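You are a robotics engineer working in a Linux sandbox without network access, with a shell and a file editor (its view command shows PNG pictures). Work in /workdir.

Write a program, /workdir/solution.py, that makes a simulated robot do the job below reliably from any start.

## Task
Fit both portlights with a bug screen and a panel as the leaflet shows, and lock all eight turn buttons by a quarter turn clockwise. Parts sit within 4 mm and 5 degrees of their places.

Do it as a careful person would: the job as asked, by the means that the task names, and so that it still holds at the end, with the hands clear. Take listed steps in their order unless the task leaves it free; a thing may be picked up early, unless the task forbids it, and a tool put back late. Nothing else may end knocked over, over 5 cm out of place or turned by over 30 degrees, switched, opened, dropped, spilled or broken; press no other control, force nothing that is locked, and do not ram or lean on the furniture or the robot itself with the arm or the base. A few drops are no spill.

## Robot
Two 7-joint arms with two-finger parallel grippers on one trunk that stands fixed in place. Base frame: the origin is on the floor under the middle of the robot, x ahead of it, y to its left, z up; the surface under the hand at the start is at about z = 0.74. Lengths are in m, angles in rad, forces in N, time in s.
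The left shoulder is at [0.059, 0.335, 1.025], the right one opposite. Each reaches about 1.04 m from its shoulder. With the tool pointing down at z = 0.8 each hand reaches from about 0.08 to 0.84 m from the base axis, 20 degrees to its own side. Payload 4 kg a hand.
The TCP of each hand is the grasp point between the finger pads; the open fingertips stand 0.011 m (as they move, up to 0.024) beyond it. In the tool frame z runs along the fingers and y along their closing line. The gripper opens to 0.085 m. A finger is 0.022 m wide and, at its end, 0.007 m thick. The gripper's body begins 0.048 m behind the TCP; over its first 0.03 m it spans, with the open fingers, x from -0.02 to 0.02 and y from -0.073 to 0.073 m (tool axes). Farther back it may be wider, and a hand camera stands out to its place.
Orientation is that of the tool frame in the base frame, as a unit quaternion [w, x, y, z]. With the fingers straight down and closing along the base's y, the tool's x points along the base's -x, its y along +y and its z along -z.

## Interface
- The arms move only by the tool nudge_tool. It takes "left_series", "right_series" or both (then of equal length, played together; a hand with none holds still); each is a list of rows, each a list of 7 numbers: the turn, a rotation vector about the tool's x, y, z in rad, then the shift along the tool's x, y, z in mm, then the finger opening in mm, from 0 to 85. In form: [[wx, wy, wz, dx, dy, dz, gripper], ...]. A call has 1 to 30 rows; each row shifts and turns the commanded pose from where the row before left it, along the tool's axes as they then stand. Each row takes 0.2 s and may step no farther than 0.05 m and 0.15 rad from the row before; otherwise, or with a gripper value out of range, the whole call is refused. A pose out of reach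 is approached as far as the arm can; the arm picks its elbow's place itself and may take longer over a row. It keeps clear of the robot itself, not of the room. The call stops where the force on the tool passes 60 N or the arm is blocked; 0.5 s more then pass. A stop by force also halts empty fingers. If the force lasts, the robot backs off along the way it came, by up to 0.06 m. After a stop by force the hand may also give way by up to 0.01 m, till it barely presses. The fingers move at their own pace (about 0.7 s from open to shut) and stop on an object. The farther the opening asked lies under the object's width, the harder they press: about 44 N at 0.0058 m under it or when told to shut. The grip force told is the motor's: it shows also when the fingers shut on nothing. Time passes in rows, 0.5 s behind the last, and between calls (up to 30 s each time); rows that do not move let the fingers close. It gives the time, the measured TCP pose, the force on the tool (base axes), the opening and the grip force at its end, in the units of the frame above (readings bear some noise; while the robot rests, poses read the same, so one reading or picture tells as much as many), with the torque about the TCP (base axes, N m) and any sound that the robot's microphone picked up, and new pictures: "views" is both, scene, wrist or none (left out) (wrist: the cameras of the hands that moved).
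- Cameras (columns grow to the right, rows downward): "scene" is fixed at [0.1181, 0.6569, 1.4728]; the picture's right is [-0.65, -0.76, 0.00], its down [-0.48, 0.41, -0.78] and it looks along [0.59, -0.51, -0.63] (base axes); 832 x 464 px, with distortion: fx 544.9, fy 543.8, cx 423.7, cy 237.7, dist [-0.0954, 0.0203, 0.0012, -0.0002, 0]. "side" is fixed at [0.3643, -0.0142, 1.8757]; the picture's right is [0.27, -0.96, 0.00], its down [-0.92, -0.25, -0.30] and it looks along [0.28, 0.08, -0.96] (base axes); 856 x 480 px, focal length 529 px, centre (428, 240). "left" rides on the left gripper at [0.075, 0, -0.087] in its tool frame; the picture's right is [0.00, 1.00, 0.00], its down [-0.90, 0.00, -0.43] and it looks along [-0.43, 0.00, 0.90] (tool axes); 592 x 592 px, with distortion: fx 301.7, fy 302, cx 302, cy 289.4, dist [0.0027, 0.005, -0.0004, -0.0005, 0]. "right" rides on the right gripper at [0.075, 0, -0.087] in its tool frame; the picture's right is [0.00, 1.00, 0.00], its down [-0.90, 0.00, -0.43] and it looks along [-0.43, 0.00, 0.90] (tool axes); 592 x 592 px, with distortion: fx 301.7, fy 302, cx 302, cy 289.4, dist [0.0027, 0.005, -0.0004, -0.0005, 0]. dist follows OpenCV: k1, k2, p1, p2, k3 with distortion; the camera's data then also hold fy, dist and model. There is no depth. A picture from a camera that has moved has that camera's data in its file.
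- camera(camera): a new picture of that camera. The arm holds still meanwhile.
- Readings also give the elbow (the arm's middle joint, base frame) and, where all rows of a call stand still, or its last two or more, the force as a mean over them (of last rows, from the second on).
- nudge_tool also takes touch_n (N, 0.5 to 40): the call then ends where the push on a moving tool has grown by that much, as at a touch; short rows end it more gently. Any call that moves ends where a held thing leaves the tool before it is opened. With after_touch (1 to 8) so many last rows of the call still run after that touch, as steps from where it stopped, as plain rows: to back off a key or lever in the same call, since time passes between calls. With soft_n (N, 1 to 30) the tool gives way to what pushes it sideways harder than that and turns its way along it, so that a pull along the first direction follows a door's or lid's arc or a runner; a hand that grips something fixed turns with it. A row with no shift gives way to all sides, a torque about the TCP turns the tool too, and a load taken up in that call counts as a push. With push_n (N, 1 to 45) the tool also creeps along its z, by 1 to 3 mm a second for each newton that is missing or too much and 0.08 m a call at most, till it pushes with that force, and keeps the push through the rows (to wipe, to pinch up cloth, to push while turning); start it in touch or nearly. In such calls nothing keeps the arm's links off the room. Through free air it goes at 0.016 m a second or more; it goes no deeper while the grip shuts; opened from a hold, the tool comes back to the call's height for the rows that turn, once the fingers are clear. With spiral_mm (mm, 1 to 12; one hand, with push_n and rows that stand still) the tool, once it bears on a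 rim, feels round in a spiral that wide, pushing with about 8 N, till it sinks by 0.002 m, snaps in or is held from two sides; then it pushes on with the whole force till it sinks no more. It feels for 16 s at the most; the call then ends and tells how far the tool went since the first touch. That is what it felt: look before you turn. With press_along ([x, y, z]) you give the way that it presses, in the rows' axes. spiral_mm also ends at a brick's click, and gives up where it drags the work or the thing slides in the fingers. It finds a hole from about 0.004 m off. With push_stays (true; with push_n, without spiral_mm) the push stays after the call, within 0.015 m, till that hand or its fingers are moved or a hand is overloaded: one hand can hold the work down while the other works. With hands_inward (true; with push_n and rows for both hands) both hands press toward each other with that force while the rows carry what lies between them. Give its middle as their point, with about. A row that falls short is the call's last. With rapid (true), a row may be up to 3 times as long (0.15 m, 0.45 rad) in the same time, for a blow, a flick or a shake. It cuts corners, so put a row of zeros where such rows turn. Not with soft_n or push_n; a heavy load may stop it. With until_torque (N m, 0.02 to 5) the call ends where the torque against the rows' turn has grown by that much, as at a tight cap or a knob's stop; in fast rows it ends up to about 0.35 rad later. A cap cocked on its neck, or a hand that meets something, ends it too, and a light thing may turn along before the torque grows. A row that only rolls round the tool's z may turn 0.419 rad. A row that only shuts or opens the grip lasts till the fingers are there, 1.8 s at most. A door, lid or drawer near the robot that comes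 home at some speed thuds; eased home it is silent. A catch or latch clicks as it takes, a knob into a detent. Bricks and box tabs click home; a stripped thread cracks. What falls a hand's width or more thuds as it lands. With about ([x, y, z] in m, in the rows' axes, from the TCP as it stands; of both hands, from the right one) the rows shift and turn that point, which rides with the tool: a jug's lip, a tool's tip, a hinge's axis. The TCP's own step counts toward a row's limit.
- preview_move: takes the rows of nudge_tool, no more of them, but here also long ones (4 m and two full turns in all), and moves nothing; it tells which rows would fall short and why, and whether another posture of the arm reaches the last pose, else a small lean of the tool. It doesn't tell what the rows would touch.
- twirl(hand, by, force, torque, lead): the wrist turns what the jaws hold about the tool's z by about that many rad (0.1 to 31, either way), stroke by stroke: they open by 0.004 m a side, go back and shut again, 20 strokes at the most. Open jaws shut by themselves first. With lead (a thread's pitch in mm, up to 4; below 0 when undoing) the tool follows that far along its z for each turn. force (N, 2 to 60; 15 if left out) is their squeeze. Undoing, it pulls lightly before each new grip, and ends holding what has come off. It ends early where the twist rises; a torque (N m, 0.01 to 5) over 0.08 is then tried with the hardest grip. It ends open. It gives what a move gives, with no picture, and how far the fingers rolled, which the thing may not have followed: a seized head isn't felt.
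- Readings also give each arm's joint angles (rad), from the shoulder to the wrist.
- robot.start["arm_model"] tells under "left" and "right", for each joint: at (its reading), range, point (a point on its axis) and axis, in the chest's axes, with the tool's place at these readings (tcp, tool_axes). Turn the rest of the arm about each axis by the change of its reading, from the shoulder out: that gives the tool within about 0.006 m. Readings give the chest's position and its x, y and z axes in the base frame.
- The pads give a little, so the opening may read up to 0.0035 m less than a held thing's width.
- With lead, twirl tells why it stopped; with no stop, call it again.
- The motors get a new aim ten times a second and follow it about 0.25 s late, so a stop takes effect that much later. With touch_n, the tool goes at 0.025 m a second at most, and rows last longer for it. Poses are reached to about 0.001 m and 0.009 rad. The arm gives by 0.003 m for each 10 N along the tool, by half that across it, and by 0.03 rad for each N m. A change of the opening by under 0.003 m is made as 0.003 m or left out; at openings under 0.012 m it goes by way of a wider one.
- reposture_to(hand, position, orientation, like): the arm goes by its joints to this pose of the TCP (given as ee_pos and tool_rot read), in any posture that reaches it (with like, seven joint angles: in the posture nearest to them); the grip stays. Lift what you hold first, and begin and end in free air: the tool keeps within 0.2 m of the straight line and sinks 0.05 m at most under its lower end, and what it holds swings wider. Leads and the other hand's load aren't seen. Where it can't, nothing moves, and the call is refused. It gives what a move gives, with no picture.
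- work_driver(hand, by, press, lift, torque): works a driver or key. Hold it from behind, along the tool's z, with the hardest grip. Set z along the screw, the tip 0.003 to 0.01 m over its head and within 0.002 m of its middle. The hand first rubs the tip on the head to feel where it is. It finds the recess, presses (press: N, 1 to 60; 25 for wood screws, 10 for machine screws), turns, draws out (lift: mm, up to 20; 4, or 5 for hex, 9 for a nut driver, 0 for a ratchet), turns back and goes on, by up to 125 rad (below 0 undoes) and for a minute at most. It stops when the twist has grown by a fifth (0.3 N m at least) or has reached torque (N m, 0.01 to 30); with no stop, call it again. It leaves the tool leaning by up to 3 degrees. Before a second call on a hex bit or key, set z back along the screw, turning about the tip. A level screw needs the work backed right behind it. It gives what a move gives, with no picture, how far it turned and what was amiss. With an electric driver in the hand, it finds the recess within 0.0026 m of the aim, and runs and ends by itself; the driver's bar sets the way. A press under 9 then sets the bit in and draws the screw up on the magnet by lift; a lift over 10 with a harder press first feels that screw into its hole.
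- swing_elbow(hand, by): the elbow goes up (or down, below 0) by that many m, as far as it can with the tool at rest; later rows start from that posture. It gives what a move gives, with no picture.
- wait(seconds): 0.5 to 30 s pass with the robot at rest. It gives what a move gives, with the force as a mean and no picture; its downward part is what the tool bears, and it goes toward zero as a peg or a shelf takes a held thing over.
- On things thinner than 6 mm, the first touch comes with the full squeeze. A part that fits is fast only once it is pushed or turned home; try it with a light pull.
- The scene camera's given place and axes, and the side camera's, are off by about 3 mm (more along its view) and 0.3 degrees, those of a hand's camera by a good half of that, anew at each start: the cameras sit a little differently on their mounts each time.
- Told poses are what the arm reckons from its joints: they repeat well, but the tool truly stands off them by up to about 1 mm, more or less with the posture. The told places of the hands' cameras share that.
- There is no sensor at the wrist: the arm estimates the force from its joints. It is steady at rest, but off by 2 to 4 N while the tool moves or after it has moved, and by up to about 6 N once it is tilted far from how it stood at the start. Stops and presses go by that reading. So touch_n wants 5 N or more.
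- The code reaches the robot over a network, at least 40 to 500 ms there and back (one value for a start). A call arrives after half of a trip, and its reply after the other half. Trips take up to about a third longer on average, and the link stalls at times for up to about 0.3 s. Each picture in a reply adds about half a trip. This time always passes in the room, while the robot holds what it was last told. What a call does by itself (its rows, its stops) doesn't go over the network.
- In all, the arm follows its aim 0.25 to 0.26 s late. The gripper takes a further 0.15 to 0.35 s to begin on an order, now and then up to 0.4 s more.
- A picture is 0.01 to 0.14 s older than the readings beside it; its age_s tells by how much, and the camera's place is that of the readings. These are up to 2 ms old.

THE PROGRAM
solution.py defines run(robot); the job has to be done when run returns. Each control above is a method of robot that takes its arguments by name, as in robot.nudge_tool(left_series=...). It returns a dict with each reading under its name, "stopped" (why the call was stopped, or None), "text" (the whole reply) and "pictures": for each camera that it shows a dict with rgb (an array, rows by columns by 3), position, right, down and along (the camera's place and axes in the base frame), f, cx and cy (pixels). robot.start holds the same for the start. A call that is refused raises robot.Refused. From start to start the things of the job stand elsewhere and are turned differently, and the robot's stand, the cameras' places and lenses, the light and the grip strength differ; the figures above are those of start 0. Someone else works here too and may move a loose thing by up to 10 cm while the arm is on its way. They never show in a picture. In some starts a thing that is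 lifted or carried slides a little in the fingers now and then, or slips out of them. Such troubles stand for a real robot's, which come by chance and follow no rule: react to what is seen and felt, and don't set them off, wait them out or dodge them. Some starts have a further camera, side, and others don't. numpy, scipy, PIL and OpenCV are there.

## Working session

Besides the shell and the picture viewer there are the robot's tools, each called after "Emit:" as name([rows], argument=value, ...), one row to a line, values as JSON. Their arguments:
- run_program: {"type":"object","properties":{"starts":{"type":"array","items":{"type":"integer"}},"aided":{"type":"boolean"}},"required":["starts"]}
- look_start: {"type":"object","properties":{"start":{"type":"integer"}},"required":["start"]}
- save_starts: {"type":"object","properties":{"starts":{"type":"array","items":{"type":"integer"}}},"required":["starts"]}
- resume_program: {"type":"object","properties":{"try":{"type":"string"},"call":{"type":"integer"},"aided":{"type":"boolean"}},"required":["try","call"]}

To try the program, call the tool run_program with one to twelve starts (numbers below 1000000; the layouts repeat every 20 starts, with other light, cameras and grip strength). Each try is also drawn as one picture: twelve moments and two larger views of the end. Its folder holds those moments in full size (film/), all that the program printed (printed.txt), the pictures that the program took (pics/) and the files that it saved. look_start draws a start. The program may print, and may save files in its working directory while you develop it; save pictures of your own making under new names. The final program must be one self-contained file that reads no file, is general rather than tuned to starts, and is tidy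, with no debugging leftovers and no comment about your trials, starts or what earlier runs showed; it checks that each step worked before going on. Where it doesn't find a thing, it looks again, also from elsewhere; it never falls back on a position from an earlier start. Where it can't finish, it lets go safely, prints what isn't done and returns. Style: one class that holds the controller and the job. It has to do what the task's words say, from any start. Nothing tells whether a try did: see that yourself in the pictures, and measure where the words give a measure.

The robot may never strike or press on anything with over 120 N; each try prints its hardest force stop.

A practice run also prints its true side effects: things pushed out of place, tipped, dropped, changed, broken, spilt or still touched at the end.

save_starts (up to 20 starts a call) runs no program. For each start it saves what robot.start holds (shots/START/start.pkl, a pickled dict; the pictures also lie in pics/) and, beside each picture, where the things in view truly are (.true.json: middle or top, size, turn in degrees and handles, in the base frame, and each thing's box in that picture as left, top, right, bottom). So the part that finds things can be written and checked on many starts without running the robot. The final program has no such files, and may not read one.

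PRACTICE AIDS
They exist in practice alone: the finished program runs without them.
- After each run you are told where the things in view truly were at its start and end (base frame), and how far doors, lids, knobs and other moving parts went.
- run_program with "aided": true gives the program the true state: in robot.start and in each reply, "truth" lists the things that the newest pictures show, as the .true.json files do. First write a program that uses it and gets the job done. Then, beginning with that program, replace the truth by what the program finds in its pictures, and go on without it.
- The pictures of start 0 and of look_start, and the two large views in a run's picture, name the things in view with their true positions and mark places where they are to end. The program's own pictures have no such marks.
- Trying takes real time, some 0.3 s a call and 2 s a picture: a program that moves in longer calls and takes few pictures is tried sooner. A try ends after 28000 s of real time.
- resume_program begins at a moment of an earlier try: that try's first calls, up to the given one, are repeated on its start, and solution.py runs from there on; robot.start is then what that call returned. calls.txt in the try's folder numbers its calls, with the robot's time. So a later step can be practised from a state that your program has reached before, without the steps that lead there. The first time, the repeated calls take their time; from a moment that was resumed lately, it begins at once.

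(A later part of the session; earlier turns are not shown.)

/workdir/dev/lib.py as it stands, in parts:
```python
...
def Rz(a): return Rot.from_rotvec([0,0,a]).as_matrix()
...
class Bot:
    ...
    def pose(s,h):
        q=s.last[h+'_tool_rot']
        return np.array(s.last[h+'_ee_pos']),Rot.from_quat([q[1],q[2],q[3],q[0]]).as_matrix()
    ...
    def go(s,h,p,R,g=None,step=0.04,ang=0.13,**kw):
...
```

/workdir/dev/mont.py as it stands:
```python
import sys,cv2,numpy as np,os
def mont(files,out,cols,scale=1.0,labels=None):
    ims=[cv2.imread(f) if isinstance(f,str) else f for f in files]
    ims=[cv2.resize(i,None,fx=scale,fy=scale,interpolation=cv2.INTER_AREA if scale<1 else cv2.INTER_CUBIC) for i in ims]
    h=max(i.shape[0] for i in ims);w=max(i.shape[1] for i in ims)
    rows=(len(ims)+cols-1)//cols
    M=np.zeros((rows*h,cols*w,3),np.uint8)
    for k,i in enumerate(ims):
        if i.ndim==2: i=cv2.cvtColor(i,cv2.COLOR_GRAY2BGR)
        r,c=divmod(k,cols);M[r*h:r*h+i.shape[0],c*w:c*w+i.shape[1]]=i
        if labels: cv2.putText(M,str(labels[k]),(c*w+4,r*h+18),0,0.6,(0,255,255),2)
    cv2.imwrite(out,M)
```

View /workdir/dev/m1.png

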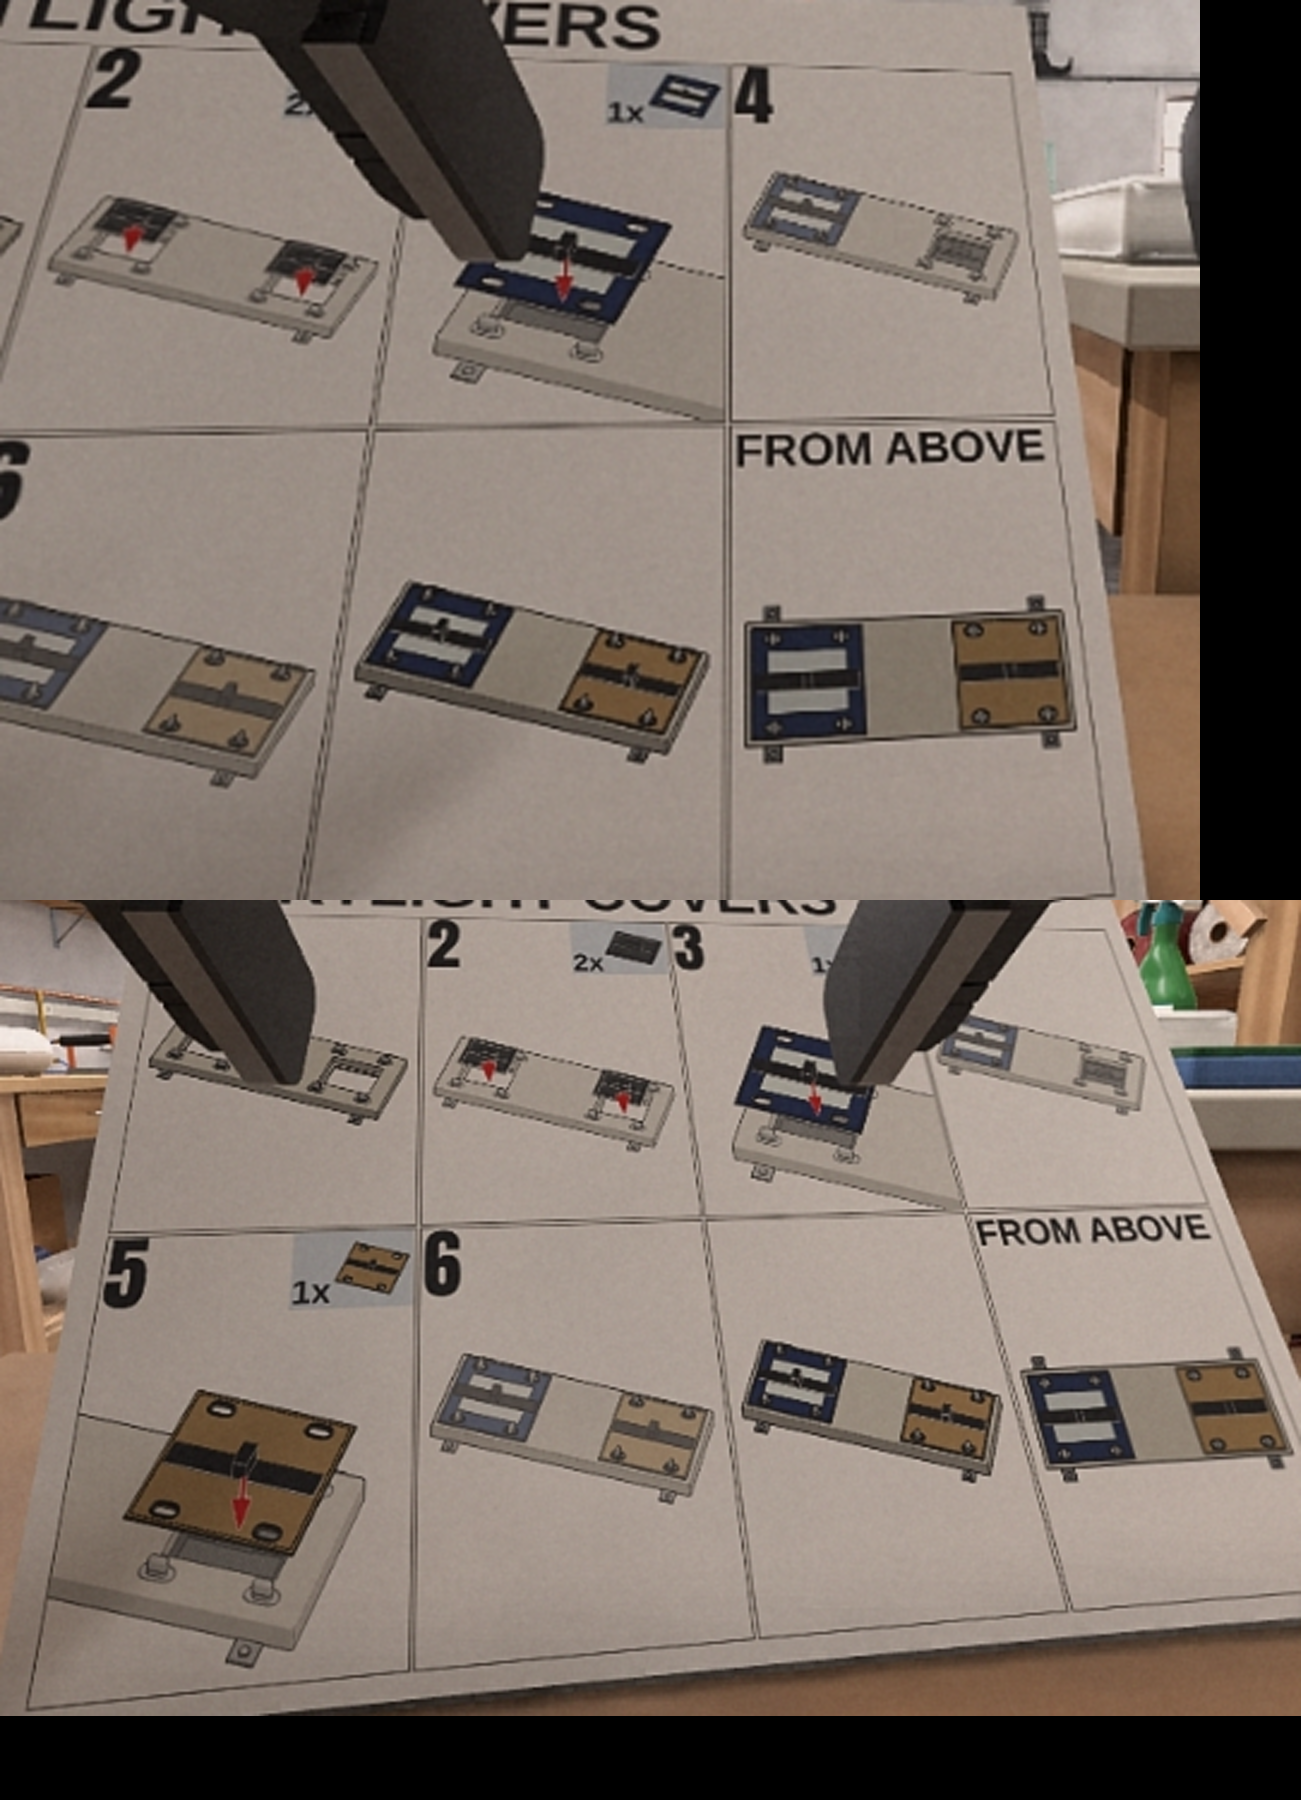

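View /workdir/dev/m2.png

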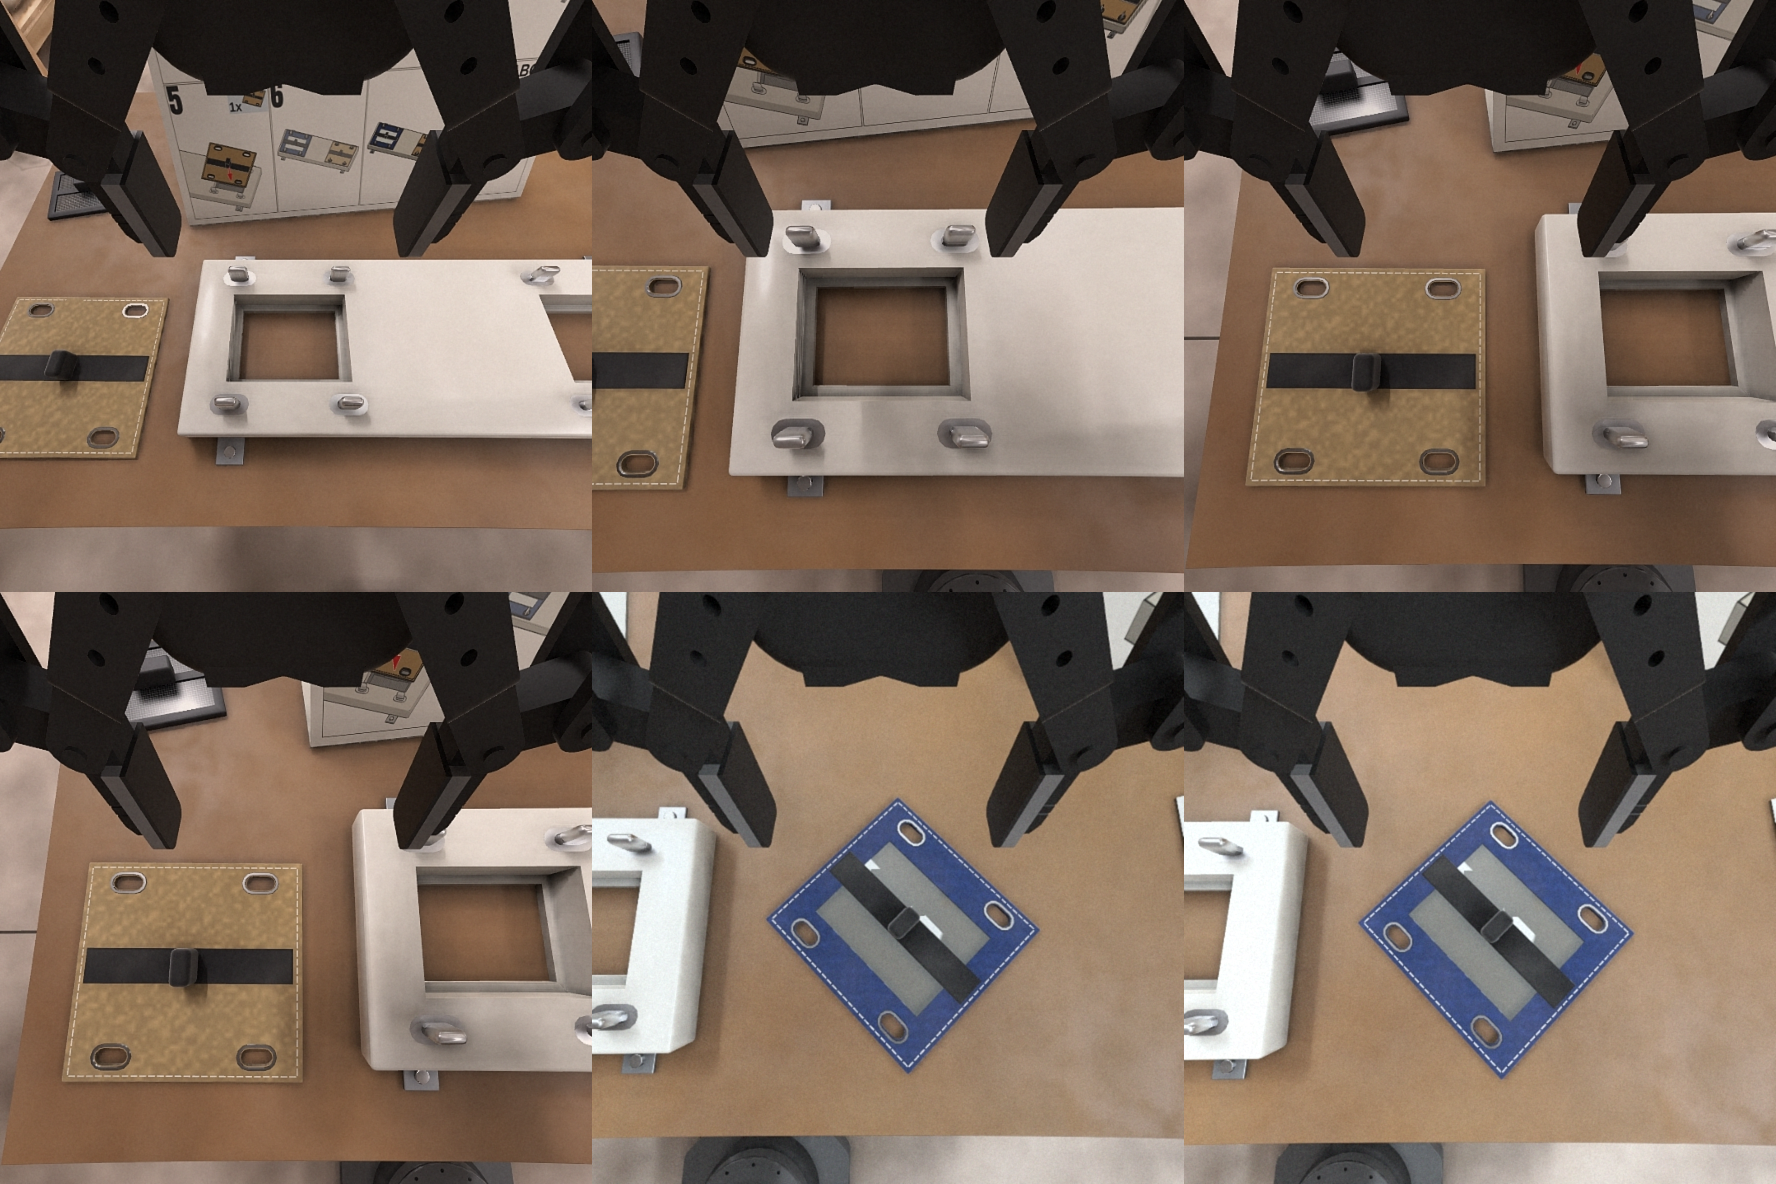

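```bash
cd /workdir/dev; cat > geo.py <<'E'
import numpy as np, cv2, pickle, json, glob
def project(pic,P):
    P=np.asarray(P,float)
    d=P-np.asarray(pic['position'])
    z=d@np.asarray(pic['along']);x=d@np.asarray(pic['right'])/z;y=d@np.asarray(pic['down'])/z
    if 'dist' in pic:
        k1,k2,p1,p2,k3=pic['dist'];r2=x*x+y*y;f=1+k1*r2+k2*r2*r2+k3*r2**3
        x,y=x*f+2*p1*x*y+p2*(r2+2*x*x),y*f+p1*(r2+2*y*y)+2*p2*x*y
    return np.stack([pic['f']*x+pic['cx'],pic.get('fy',pic['f'])*y+pic['cy']],-1)
def ortho(pic,c,half,res,z,yaw=0):
    # image up = +x, image left = +y
    n0=int(2*half[0]/res);n1=int(2*half[1]/res)
    a=-(np.arange(n0)-(n0-1)/2)*res;b=-(np.arange(n1)-(n1-1)/2)*res
    A,B=np.meshgrid(a,b,indexing='ij')
    X=c[0]+A*np.cos(yaw)-B*np.sin(yaw);Y=c[1]+A*np.sin(yaw)+B*np.cos(yaw)
    uv=project(pic,np.stack([X,Y,np.full_like(X,z)],-1)).astype(np.float32)
    return cv2.remap(pic['rgb'][...,::-1].copy(),uv[...,0],uv[...,1],cv2.INTER_CUBIC)
def loadpic(png):
    p=json.load(open(png[:-4]+'.json'));p['rgb']=cv2.imread(png)[...,::-1].copy()
    for k in('position','right','down','along'):p[k]=np.array(p[k])
    return p
def truth(s):
    th={}
    for f in glob.glob(f'/workdir/shots/{s}/pics/*.true.json'):
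        for t in json.load(open(f))['things']:
            th[(t['name'],tuple(t['centre']))]=t
    return list(th.values())
E
python3 -c "
from geo import *
from mont import *
ims=[]
for s in range(20):
    p=loadpic(f'../shots/{s}/pics/000_side.png')
    y=[t for t in truth(s) if t['name'].startswith('eighth')][0]['centre'][1]+0.2
    ims.append(ortho(p,(0.93,y),(0.19,0.33),0.0016,0.85))
mont(ims,'m1.png',4,1,list(range(20)))
"
```

```text
(no output)
```

View /workdir/dev/m1.png

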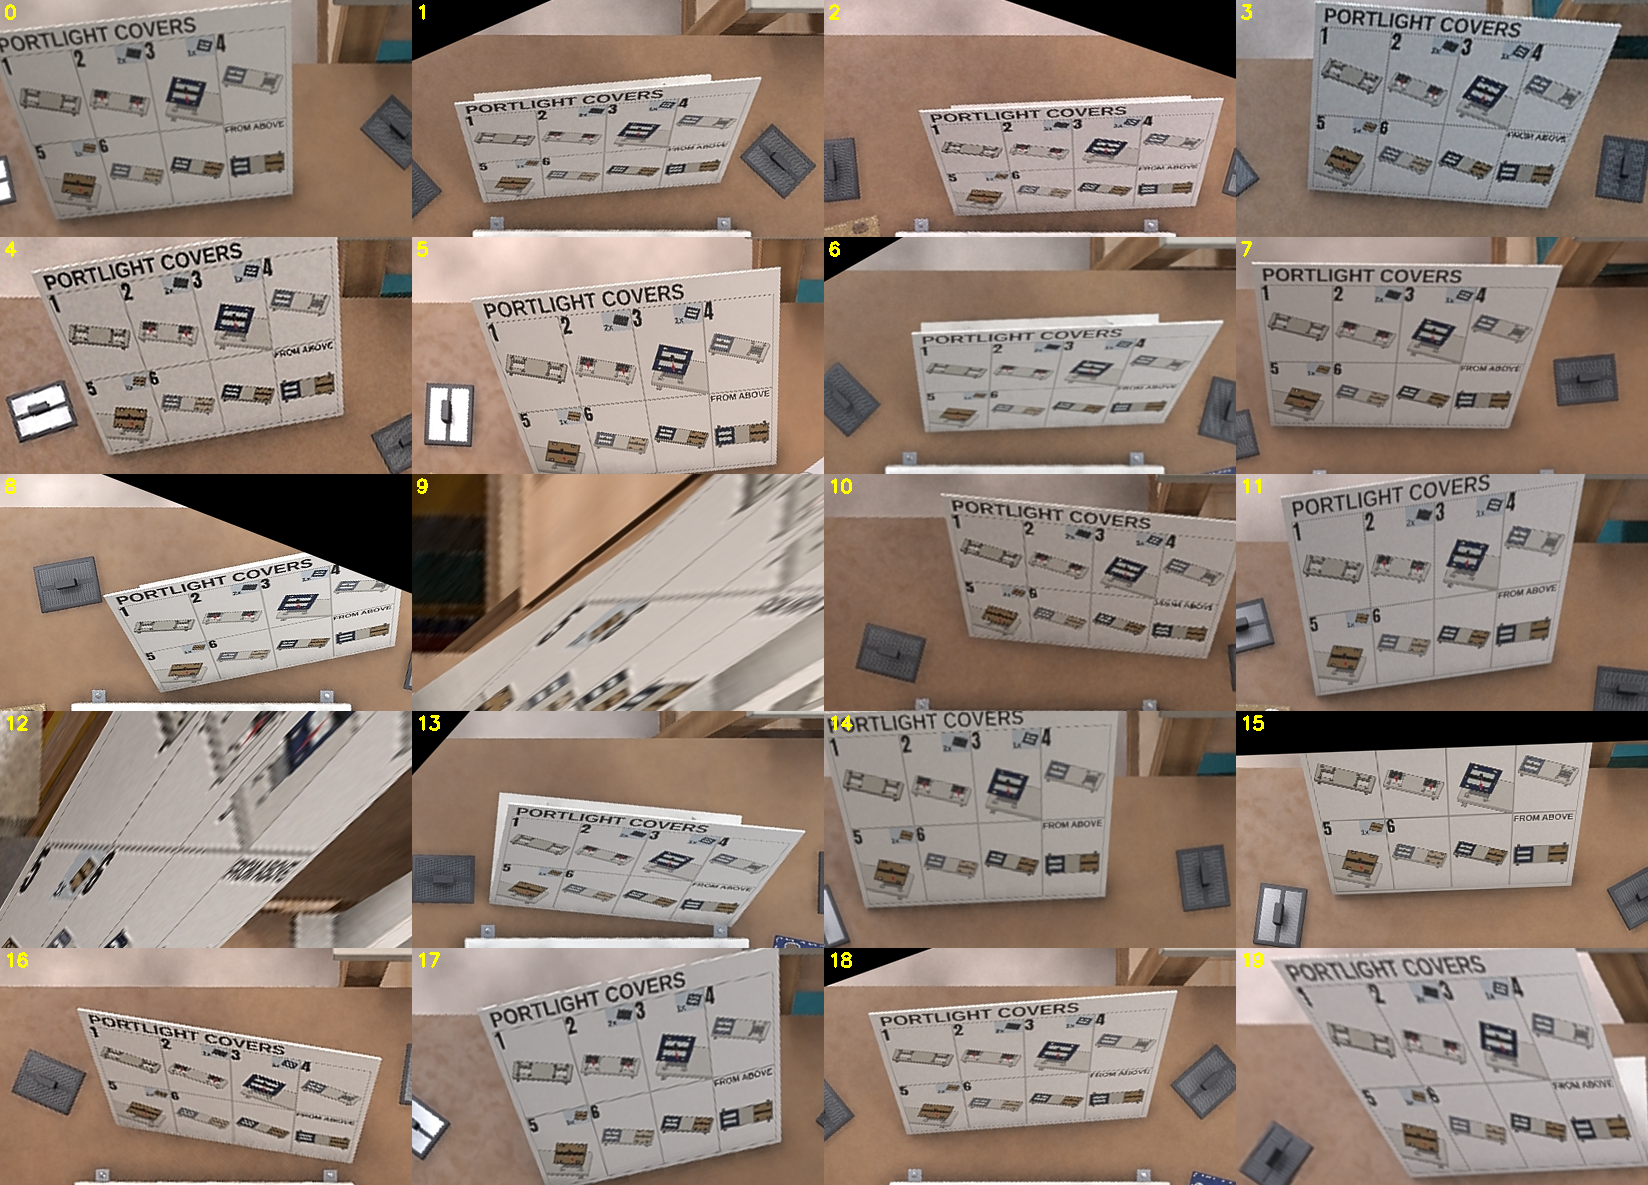

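View /workdir/runs/002_start0/film.png

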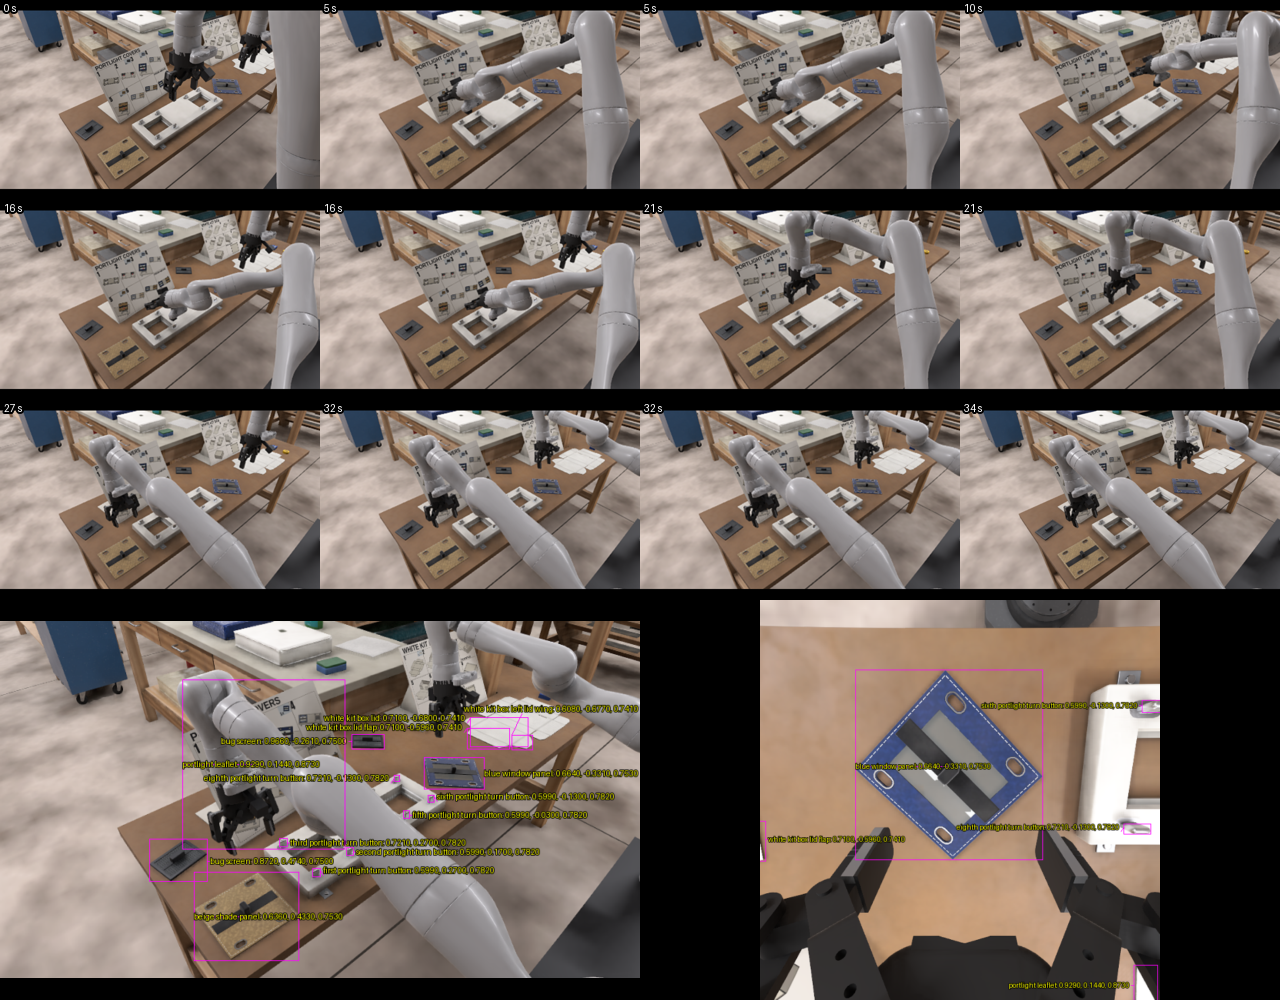

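```bash
cd /workdir/dev; cat > t1.py <<'E'
from geo import *
from mont import *
from scipy.spatial.transform import Rotation as Rot
np.set_printoptions(precision=4,suppress=True,linewidth=200)
ims=[]
for s in range(0,20,2):
    st=pickle.load(open(f'../shots/{s}/start.pkl','rb'))
    for h in ('left','right'):
        p=st['pictures'][h];m=st['arm_model'][h]
        R=np.array(m['tool_axes']).T
        C=np.array([p['right'],p['down'],p['along']]).T
        print(s,h,p['rgb'].shape,p['f'],p.get('fy'),p['cx'],p['cy'],p.get('dist'),'t',R.T@(p['position']-st[h+'_ee_pos']),'rot',Rot.from_matrix(R.T@C).as_rotvec())
        if h=='left': ims.append(p['rgb'][...,::-1])
mont(ims,'m1.png',5,0.55)
E
python3 t1.py
```

```text
0 left (592, 592, 3) 301.7 302.0 302.0 289.4 [ 0.0027  0.005  -0.0004 -0.0005  0.    ] t [ 0.0752  0.0005 -0.087 ] rot [-0.3497 -0.3489  1.5429]
0 right (592, 592, 3) 301.7 302.0 302.0 289.4 [ 0.0027  0.005  -0.0004 -0.0005  0.    ] t [ 0.0744 -0.0003 -0.0879] rot [-0.3499 -0.3489  1.5428]
2 left (592, 592, 3) 301.7 302.0 302.0 289.4 [ 0.0027  0.005  -0.0004 -0.0005  0.    ] t [ 0.0749 -0.0003 -0.0866] rot [-0.3483 -0.3486  1.5433]
2 right (592, 592, 3) 301.7 302.0 302.0 289.4 [ 0.0027  0.005  -0.0004 -0.0005  0.    ] t [ 0.0758 -0.     -0.0878] rot [-0.3485 -0.3489  1.5432]
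4 left (592, 592, 3) 301.7 302.0 302.0 289.4 [ 0.0027  0.005  -0.0004 -0.0005  0.    ] t [ 0.075  -0.0001 -0.0867] rot [-0.3474 -0.3479  1.5428]
4 right (592, 592, 3) 301.7 302.0 302.0 289.4 [ 0.0027  0.005  -0.0004 -0.0005  0.    ] t [ 0.0753 -0.0004 -0.0876] rot [-0.3479 -0.3479  1.543 ]
6 left (592, 592, 3) 301.7 302.0 302.0 289.4 [ 0.0027  0.005  -0.0004 -0.0005  0.    ] t [ 0.0747  0.     -0.0869] rot [-0.3478 -0.3499  1.5415]
6 right (592, 592, 3) 301.7 302.0 302.0 289.4 [ 0.0027  0.005  -0.0004 -0.0005  0.    ] t [ 0.0756 -0.0003 -0.0878] rot [-0.3479 -0.3499  1.5415]
8 left (592, 592, 3) 301.7 302.0 302.0 289.4 [ 0.0027  0.005  -0.0004 -0.0005  0.    ] t [ 0.0755 -0.0002 -0.0869] rot [-0.3496 -0.3485  1.5438]
8 right (592, 592, 3) 301.7 302.0 302.0 289.4 [ 0.0027  0.005  -0.0004 -0.0005  0.    ] t [ 0.0751  0.0007 -0.0878] rot [-0.3495 -0.3485  1.5439]
10 left (592, 592, 3) 301.7 302.0 302.0 289.4 [ 0.0027  0.005  -0.0004 -0.0005  0.    ] t [ 0.0755 -0.     -0.0867] rot [-0.3502 -0.349   1.5441]
10 right (592, 592, 3) 301.7 302.0 302.0 289.4 [ 0.0027  0.005  -0.0004 -0.0005  0.    ] t [ 0.0754  0.0008 -0.0879] rot [-0.3505 -0.3495  1.5441]
12 left (592, 592, 3) 301.7 302.0 302.0 289.4 [ 0.0027  0.005  -0.0004 -0.0005  0.    ] t [ 0.0747  0.     -0.0871] rot [-0.349  -0.3485  1.5443]
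12 right (592, 592, 3) 301.7 302.0 302.0 289.4 [ 0.0027  0.005  -0.0004 -0.0005  0.    ] t [ 0.0755 -0.0003 -0.0878] rot [-0.349  -0.3485  1.5444]
14 left (592, 592, 3) 301.7 302.0 302.0 289.4 [ 0.0027  0.005  -0.0004 -0.0005  0.    ] t [ 0.0749  0.0003 -0.0869] rot [-0.3463 -0.3485  1.543 ]
14 right (592, 592, 3) 301.7 302.0 302.0 289.4 [ 0.0027  0.005  -0.0004 -0.0005  0.    ] t [ 0.0746 -0.0005 -0.0873] rot [-0.3464 -0.3481  1.5429]
16 left (592, 592, 3) 301.7 302.0 302.0 289.4 [ 0.0027  0.005  -0.0004 -0.0005  0.    ] t [ 0.0751 -0.0003 -0.0868] rot [-0.35   -0.35    1.5433]
16 right (592, 592, 3) 301.7 302.0 302.0 289.4 [ 0.0027  0.005  -0.0004 -0.0005  0.    ] t [ 0.0756  0.0002 -0.0878] rot [-0.3503 -0.3503  1.5433]
18 left (592, 592, 3) 301.7 302.0 302.0 289.4 [ 0.0027  0.005  -0.0004 -0.0005  0.    ] t [ 0.0748  0.0002 -0.0868] rot [-0.3492 -0.3485  1.5413]
18 right (592, 592, 3) 301.7 302.0 302.0 289.4 [ 0.0027  0.005  -0.0004 -0.0005  0.    ] t [ 0.0753 -0.0002 -0.0878] rot [-0.3493 -0.3487  1.5413]
```

View /workdir/dev/m1.png

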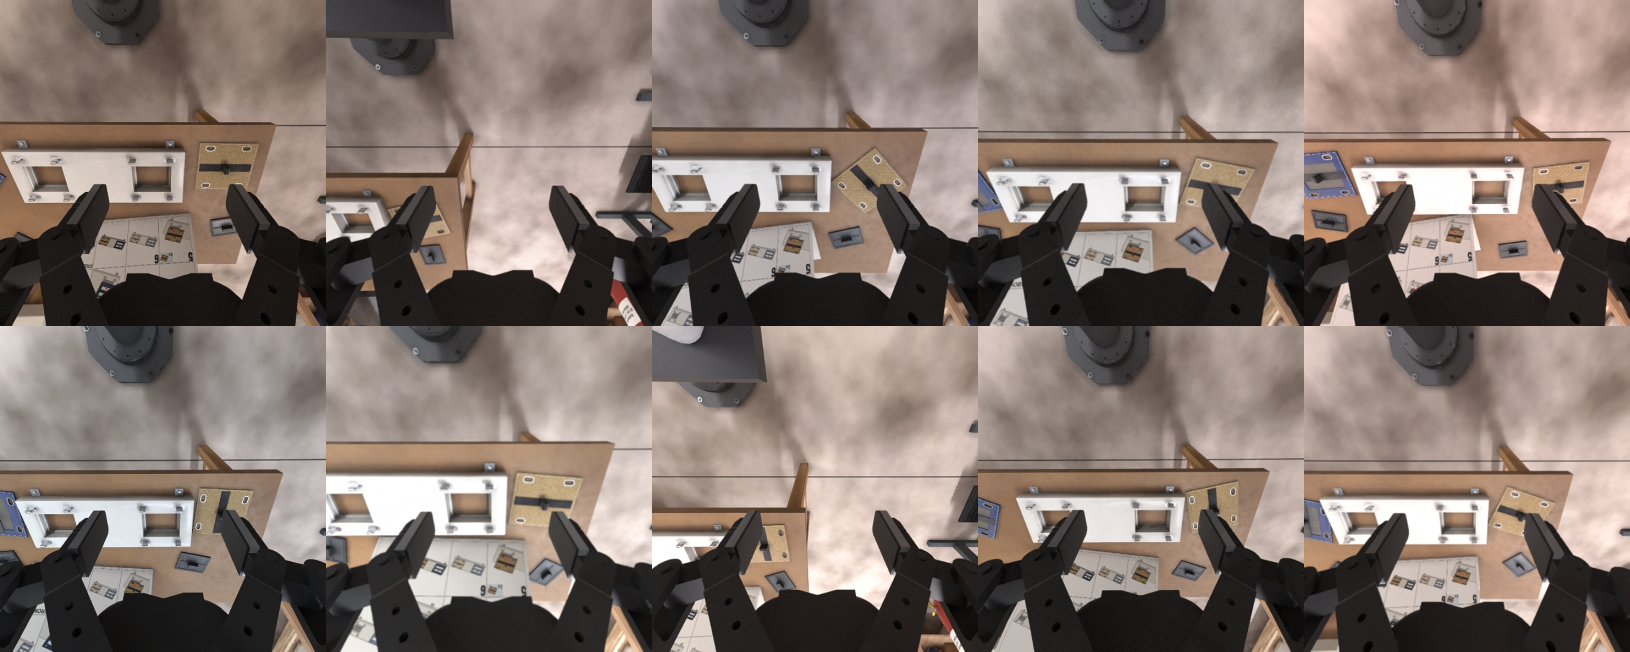

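```bash
cd /workdir/dev; cat >> lib.py <<'E'
def tool(psi,lean=0.0,leandir=None):
    """camera direction psi (azimuth); fingers lean by `lean` toward azimuth leandir (default psi)"""
    R=Rz(psi)@np.diag([1.,-1,-1])
    if leandir is None: leandir=psi
    ax=np.array([np.sin(leandir),-np.cos(leandir),0])
    return Rot.from_rotvec(ax*lean).as_matrix()@R
class Kin:
    def __init__(s,m,chest):
        s.at=np.array(m['at']);s.pt=np.array(m['point'])+chest;s.ax=np.array(m['axis']);s.ax/=np.linalg.norm(s.ax,axis=1)[:,None]
        s.tcp=np.array(m['tcp'])+chest;s.R=np.array(m['tool_axes']).T;s.lim=np.array(m['range'])
    def fk(s,q):
        R=np.eye(3);t=np.zeros(3);P=[];A=[]
        for i in range(7):
            P.append(R@s.pt[i]+t);A.append(R@s.ax[i])
            Ri=Rot.from_rotvec(s.ax[i]*(q[i]-s.at[i])).as_matrix()
            t=t+R@(s.pt[i]-Ri@s.pt[i]);R=R@Ri
        return R@s.tcp+t,R@s.R,np.array(P),np.array(A)
    def ik(s,p,R,q,pull=None):
        q=np.array(q,float)
        for it in range(80):
            t,Rt,P,A=s.fk(q)
            e=np.r_[p-t,0.3*Rot.from_matrix(R@Rt.T).as_rotvec()]
            J=np.vstack([np.cross(A,t-P).T,0.3*A.T])
            Ji=J.T@np.linalg.inv(J@J.T+1e-4*np.eye(6))
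            d=Ji@e
            if pull is not None and it<50: d+=0.2*(np.eye(7)-Ji@J)@(pull-q)
            d*=min(1,0.3/np.abs(d).max())
            q=np.clip(q+d,s.lim[:,0],s.lim[:,1])
        return q,np.linalg.norm(e)
E
cat > t2.py <<'E'
from lib import *
np.set_printoptions(precision=3,suppress=True,linewidth=200)
st=pickle.load(open('../shots/0/start.pkl','rb'))
for h in('left','right'):
    k=Kin(st['arm_model'][h],np.array(st['chest position']))
    t,R,P,A=k.fk(np.zeros(7));print(h,t,R,P,A,sep='\n')
    sg=1 if h=='left' else -1
    q0=np.array([0,0.6,0,1.2,0,1.3,0])
    for psi in(0,1.57,-1.57,2.6,-2.6):
        print(psi,k.ik(np.array([0.6,0.3*sg,0.85]),tool(psi),q0,q0))
    print(k.ik(np.array([0.95,0.3*sg,0.78]),tool(0,0.8),q0,q0))
E
python3 t2.py; python3 - <<'E'
import pickle
for s in range(20):
    st=pickle.load(open(f'/workdir/shots/{s}/start.pkl','rb'))
    print(s,st['left_joint angles'],st['right_joint angles'],st['left_tool_rot'],st['right_tool_rot']) if s%4==3 or s==2 else 0
E
```

```text
left
[0.06  0.329 2.069]
[[-1. -0. -0.]
 [ 0. -1. -0.]
 [-0. -0.  1.]]
[[0.06  0.33  0.896]
 [0.06  0.335 1.025]
 [0.06  0.342 1.235]
 [0.06  0.335 1.446]
 [0.06  0.329 1.654]
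 [0.06  0.329 1.76 ]
 [0.06  0.329 1.927]]
[[ 0.  0. -1.]
 [-0.  1.  0.]
 [-0.  0.  1.]
 [ 0.  1.  0.]
 [-0. -0.  1.]
 [ 0.  1.  0.]
 [-0. -0.  1.]]
0 (array([ 0.053,  0.734,  0.   ,  1.438,  0.   ,  0.97 , -0.053]), np.float64(5.329591300740745e-16))
1.57 (array([ 0.293,  0.756,  0.421,  1.45 , -0.338,  1.007, -1.362]), np.float64(3.874636096150114e-16))
-1.57 (array([-0.181,  0.781, -0.419,  1.427,  0.346,  1.007,  1.254]), np.float64(5.124257356640361e-16))
2.6 (array([ 0.428,  0.806,  0.676,  1.457, -0.54 ,  1.07 , -2.24 ]), np.float64(3.1986127843894204e-16))
-2.6 (array([-0.305,  0.843, -0.667,  1.421,  0.555,  1.069,  2.133]), np.float64(4.954380540304078e-16))
(array([ 0.063,  1.249,  0.055,  0.863, -0.018,  0.231, -0.052]), np.float64(2.9864087804056136e-16))
right
[ 0.06  -0.329  2.069]
[[-1. -0.  0.]
 [ 0. -1.  0.]
 [ 0.  0.  1.]]
[[ 0.06  -0.33   0.896]
 [ 0.06  -0.335  1.025]
 [ 0.06  -0.342  1.235]
 [ 0.06  -0.335  1.446]
 [ 0.06  -0.329  1.654]
 [ 0.06  -0.329  1.76 ]
 [ 0.06  -0.329  1.927]]
[[ 0.  0.  1.]
 [ 0.  1.  0.]
 [-0. -0. -1.]
 [ 0.  1. -0.]
 [-0. -0. -1.]
 [ 0.  1.  0.]
 [-0. -0. -1.]]
0 (array([ 0.053,  0.733, -0.   ,  1.439,  0.   ,  0.969, -0.053]), np.float64(2.5787586744524567e-16))
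1.57 (array([-0.181,  0.78 , -0.419,  1.427,  0.345,  1.007,  1.255]), np.float64(3.291866365531278e-16))
-1.57 (array([ 0.294,  0.756,  0.421,  1.451, -0.338,  1.007, -1.363]), np.float64(1.8450701584444995e-16))
2.6 (array([-0.305,  0.843, -0.667,  1.421,  0.554,  1.069,  2.133]), np.float64(1.8550188921698343e-16))
-2.6 (array([ 0.428,  0.806,  0.676,  1.457, -0.54 ,  1.07 , -2.241]), np.float64(3.241527000436485e-16))
(array([ 0.063,  1.249,  0.055,  0.864, -0.018,  0.231, -0.052]), np.float64(3.5634175511714734e-16))
2 [-0.531, 0.094, 0.19, 1.681, -0.017, 1.368, -2.419] [-0.688, 0.503, -1.323, 1.41, 0.487, 1.593, 2.548] [0.0, 0.0, 1.0, 0.0] [0.001, 0.002, 1.0, 0.0]
3 [-0.913, 0.438, -0.119, 1.485, 0.054, 1.22, -2.354] [-0.363, 0.562, -0.977, 1.539, 0.476, 1.297, 2.468] [0.0, 0.0, 1.0, 0.0] [0.0, 0.001, 1.0, 0.0]
7 [-0.119, 0.401, -0.529, 1.468, 0.204, 1.328, 2.717] [-0.244, 0.564, -0.878, 1.475, 0.44, 1.309, 2.47] [0.0, 0.0, 1.0, 0.0] [0.0, 0.0, 1.0, 0.0]
11 [-0.012, 0.295, -0.597, 1.504, 0.166, 1.391, 2.546] [-0.628, 0.607, -1.407, 1.428, 0.599, 1.595, 2.416] [0.0, 0.0, 1.0, -0.001] [0.0, 0.001, 1.0, 0.0]
15 [-0.01, 0.56, -0.674, 1.311, 0.344, 1.386, 2.494] [0.614, 0.52, 1.086, 1.52, -0.464, 1.379, -2.637] [0.0, 0.001, 1.0, 0.0] [0.001, 0.001, 1.0, -0.001]
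19 [-0.08, 0.522, -0.686, 1.36, 0.33, 1.37, 2.534] [-0.639, 0.344, -1.302, 1.557, 0.333, 1.492, 2.466] [0.002, -0.001, 1.0, 0.0] [0.001, 0.0, 1.0, 0.0]
```

```bash
cd /workdir; cat dev/lib.py > solution.py; cat >> solution.py <<'E'
def run(robot):
    np.set_printoptions(precision=4,suppress=True,linewidth=200)
    b=Bot(robot)
    st=robot.start
    K={h:Kin(st['arm_model'][h],np.array(st['chest position'])) for h in('left','right')}
    q0=np.array([0,0.6,0,1.2,0,1.3,0])
    def rep(h,p,R):
        q,e=K[h].ik(np.array(p),R,q0,q0)
        x,y,z,w=Rot.from_matrix(R).as_quat()
        b.last=robot.reposture_to(hand=h,position=list(p),orientation=[w,x,y,z],like=[float(v) for v in q])
        print('rep',q,b.last['time_s'],b.last[h+'_ee_pos'],b.last[h+'_joint angles'],b.last['stopped'])
    def look(h,name,p,R,g=None):
        r=b.go(h,p,R,g,views='wrist')
        b.log.append((name,h,r))
        pic=r['pictures'][h];p1,R1=b.pose(h)
        t,Rt,_,_=K[h].fk(r[h+'_joint angles'])
        print('    cam in tool',R.T@(pic['position']-p1),'fk',t-p1,pic['age_s'])
    def aim(c,R,d):
        # TCP so that the camera is d from c and sees it 12 deg off its axis, away from the fingers
        a=np.radians(25.5-12);v=R@np.array([-np.sin(a),0,np.cos(a)])
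        return np.array(c)-v*d-R@np.array([0.075,0,-0.087])
    rep('left',[0.5,0.33,1.05],tool(0))
    rep('right',[0.5,-0.33,1.05],tool(0))
    for h,y in(('left',0.33),('right',-0.33)):
        look(h,'survey',[0.55,y,1.08],tool(0,0.6))
        look(h,'survey',[0.65,y,1.0],tool(0,0.7))
    h='left'
    S=[0.872,0.474,0.745]
    for psi,lean,d in((0,0.7,0.2),(0.2,0.7,0.13),(0.2,1.0,0.13),(0.7,0.9,0.13)):
        R=tool(psi,lean);look(h,'screen',aim(S,R,d),R)
    look(h,'x',[0.66,0.4,0.9],tool(0,0.3))
    S=[0.636,0.433,0.745]
    for psi,lean,d in((0,0.25,0.18),(0,0.9,0.16),(0.8,0.4,0.17),(1.57,0.25,0.18),(1.57,0.8,0.17)):
        R=tool(psi,lean);look(h,'panel',aim(S,R,d),R)
    look(h,'x',[0.66,0.3,0.9],tool(1.0,0.1))
    S=[0.66,0.22,0.77]
    for psi,lean,d in((1.57,0.0,0.19),(0.7,0.2,0.19),(0,0.25,0.18),(0,0.7,0.18),(-0.8,0.3,0.18),(-1.57,0.25,0.18),(-1.57,0.8,0.18),(-2.4,0,0.18)):
        R=tool(psi,lean);look(h,'port',aim(S,R,d),R)
    look(h,'x',[0.6,0.27,0.9],tool(-1.57,0.))
    S=[0.599,0.27,0.78]
    for psi,lean,d in((-1.57,0.25,0.13),(-1.57,1.0,0.125),(-0.8,0.6,0.13),(0,1.0,0.125),(0,0.25,0.13)):
        R=tool(psi,lean);look(h,'button',aim(S,R,d),R)
    for g in (60,40,30,20,10,0):
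        p=[0.64,0.07,0.85]
        b.go(h,p,tool(0),g)
        b.last=robot.wait(seconds=1)
        look(h,'fingers',p,tool(0),g)
    pickle.dump(b.log,open('log.pkl','wb'))
E
```

```text
(no output)
```

Emit:
run_program(starts=[0])

```text
start 0: the program ran to its end; ended at 99 s after 49 calls; force stops 0; side effects: none; picture: runs/003_start0/film.png
truly, at the start (base frame, m): bug screen middle [0.872, 0.474, 0.75], turned 102.0 degrees; blue window panel middle [0.664, -0.331, 0.753], turned 45.0 degrees; bug screen middle [0.966, -0.261, 0.75], turned -133.0 degrees; beige shade panel middle [0.636, 0.433, 0.753], turned -91.0 degrees; sixth portlight turn button middle [0.599, -0.13, 0.782], turned to 0.0 degrees (shut 0.0, open 90.0); fifth portlight turn button middle [0.599, -0.03, 0.782], turned to 0.0 degrees (shut 0.0, open 90.0); eighth portlight turn button middle [0.721, -0.13, 0.782], turned to 0.0 degrees (shut 0.0, open 90.0); first portlight turn button middle [0.599, 0.27, 0.782], turned to 0.0 degrees (shut 0.0, open 90.0); second portlight turn button middle [0.599, 0.17, 0.782], turned to 0.0 degrees (shut 0.0, open 90.0); seventh portlight turn button middle [0.721, -0.03, 0.782], turned to 0.0 degrees (shut 0.0, open 90.0); third portlight turn button middle [0.721, 0.27, 0.782], turned to 0.0 degrees (shut 0.0, open 90.0); fourth portlight turn button middle [0.721, 0.17, 0.782], turned to 0.0 degrees (shut 0.0, open 90.0)
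truly, at the end (base frame, m): bug screen middle [0.891, 0.487, 0.751], turned 114.0 degrees; blue window panel middle [0.664, -0.331, 0.753], turned 45.0 degrees; bug screen middle [0.966, -0.261, 0.75], turned -133.0 degrees; beige shade panel middle [0.636, 0.432, 0.753], turned -90.0 degrees; fifth portlight turn button middle [0.599, -0.03, 0.782], turned to 0.0 degrees (shut 0.0, open 90.0); second portlight turn button middle [0.599, 0.17, 0.782], turned to 0.0 degrees (shut 0.0, open 90.0); seventh portlight turn button middle [0.721, -0.03, 0.782], turned to 0.0 degrees (shut 0.0, open 90.0); fourth portlight turn button middle [0.721, 0.17, 0.782], turned to 0.0 degrees (shut 0.0, open 90.0); sixth portlight turn button middle [0.599, -0.13, 0.782], turned to 0.0 degrees (shut 0.0, open 90.0); first portlight turn button middle [0.599, 0.27, 0.782], turned to 0.0 degrees (shut 0.0, open 90.0); eighth portlight turn button middle [0.721, -0.13, 0.782], turned to 0.0 degrees (shut 0.0, open 90.0); third portlight turn button middle [0.721, 0.27, 0.782], turned to 0.0 degrees (shut 0.0, open 90.0); portlight leaflet middle [0.929, 0.144, 0.873], turned -84.0 degrees; white kit box lid flap middle [0.71, -0.596, 0.741], turned to 0.0 degrees (shut 90.0, open 0.0); white kit box left lid wing middle [0.608, -0.677, 0.741], turned to 0.0 degrees (shut 90.0, open 0.0); white kit box lid middle [0.71, -0.68, 0.741], turned to 0.0 degrees (shut 90.0, open 0.0)
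truly, parts that move: sixth portlight turn button turns from 0 (shut) to 90 (open) degrees: 0 at the start, 0 to 0 on the way, 0 at the end; fifth portlight turn button turns from 0 (shut) to 90 (open) degrees: 0 at the start, 0 to 0 on the way, 0 at the end; eighth portlight turn button turns from 0 (shut) to 90 (open) degrees: 0 at the start, 0 to 0 on the way, 0 at the end; first portlight turn button turns from 0 (shut) to 90 (open) degrees: 0 at the start, 0 to 0 on the way, 0 at the end; second portlight turn button turns from 0 (shut) to 90 (open) degrees: 0 at the start, 0 to 0 on the way, 0 at the end; seventh portlight turn button turns from 0 (shut) to 90 (open) degrees: 0 at the start, 0 to 0 on the way, 0 at the end; third portlight turn button turns from 0 (shut) to 90 (open) degrees: 0 at the start, 0 to 0 on the way, 0 at the end; fourth portlight turn button turns from 0 (shut) to 90 (open) degrees: 0 at the start, 0 to 0 on the way, 0 at the end
 0.3 0.9] rot [-0.002  0.004  0.006] F [-2.0, 0.8, -0.2] w 0.0605 0.0 q [0.035, 1.424, -1.71, 0.946, -1.616, -1.77, 2.14] None
left t 77.7 to [0.64 0.07 0.85] err mm [-0.1 -0.5 -0.5] rot [ 0.004 -0.004 -0.004] F [-0.3, 0.3, 0.6] w 0.0605 0.1 q [0.035, 1.424, -1.707, 0.962, -1.609, -1.766, 2.136] None
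    cam in tool [ 0.0746  0.0005 -0.087 ] fk [-0.0001 -0.0007  0.0008] 0.045
left t 79.3 to [0.64 0.07 0.85] err mm [ 0.8  0.2 -0.4] rot [-0.004  0.004 -0.004] F [-0.2, 0.7, 0.3] w 0.0405 0.0 q [0.031, 1.426, -1.71, 0.955, -1.614, -1.766, 2.145] None
left t 81.9 to [0.64 0.07 0.85] err mm [-0.8  0.2  0.6] rot [ 0.004 -0.004  0.006] F [0.2, 0.6, 0.2] w 0.0405 0.1 q [0.031, 1.422, -1.707, 0.967, -1.613, -1.766, 2.124] None
    cam in tool [ 0.0744 -0.0003 -0.0874] fk [-0.0002 -0.0003  0.0008] 0.015
left t 83.5 to [0.64 0.07 0.85] err mm [ 0.2 -0.5 -0.3] rot [-0.004  0.004 -0.004] F [0.1, 0.6, 0.9] w 0.0305 0.0 q [0.031, 1.426, -1.709, 0.956, -1.616, -1.765, 2.142] None
left t 86.2 to [0.64 0.07 0.85] err mm [-0.2  1.2 -0.3] rot [ 0.004 -0.004  0.006] F [-0.4, 0.1, 0.1] w 0.0305 0.1 q [0.03, 1.424, -1.705, 0.967, -1.613, -1.765, 2.126] None
    cam in tool [ 0.0745 -0.0003 -0.0868] fk [-0.0006 -0.0005 -0.    ] 0.018
left t 87.7 to [0.64 0.07 0.85] err mm [ 0.1 -1.   0.2] rot [-0.004  0.004 -0.004] F [-0.6, 0.7, -0.5] w 0.0205 0.1 q [0.033, 1.424, -1.707, 0.955, -1.616, -1.765, 2.142] None
left t 90.5 to [0.64 0.07 0.85] err mm [0.1 0.9 0.1] rot [-0.004  0.002 -0.004] F [0.3, 0.4, -0.4] w 0.0205 0.1 q [0.028, 1.424, -1.707, 0.96, -1.618, -1.765, 2.142] None
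    cam in tool [ 0.0751 -0.0004 -0.0867] fk [-0.0002  0.0005  0.0002] 0.031
left t 92.0 to [0.64 0.07 0.85] err mm [ 0.3 -0.3  0.2] rot [ 0.004 -0.004  0.006] F [-0.3, 0.5, 0.1] w 0.0105 0.0 q [0.033, 1.422, -1.702, 0.96, -1.614, -1.765, 2.128] None
left t 94.8 to [0.64 0.07 0.85] err mm [-1.2 -0.2 -0.1] rot [-0.002  0.002 -0.002] F [-0.5, 1.1, 0.7] w 0.0105 0.1 q [0.03, 1.424, -1.705, 0.963, -1.618, -1.765, 2.135] None
    cam in tool [ 0.0751 -0.0002 -0.0865] fk [ 0.      0.0006 -0.0002] 0.028
left t 96.3 to [0.64 0.07 0.85] err mm [ 1.   0.1 -0.1] rot [ 0.     0.    -0.002] F [-1.0, 0.0, 0.1] w 0.0 31.3 q [0.033, 1.422, -1.703, 0.955, -1.616, -1.763, 2.142] None
left t 99.0 to [0.64 0.07 0.85] err mm [-0.4  0.1  0. ] rot [ 0.     0.    -0.002] F [-0.3, 0.8, 0.9] w 0.0 31.8 q [0.03, 1.422, -1.703, 0.963, -1.618, -1.763, 2.136] None
    cam in tool [ 0.0747 -0.0001 -0.0867] fk [-0.      0.0003  0.0004] 0.027
```

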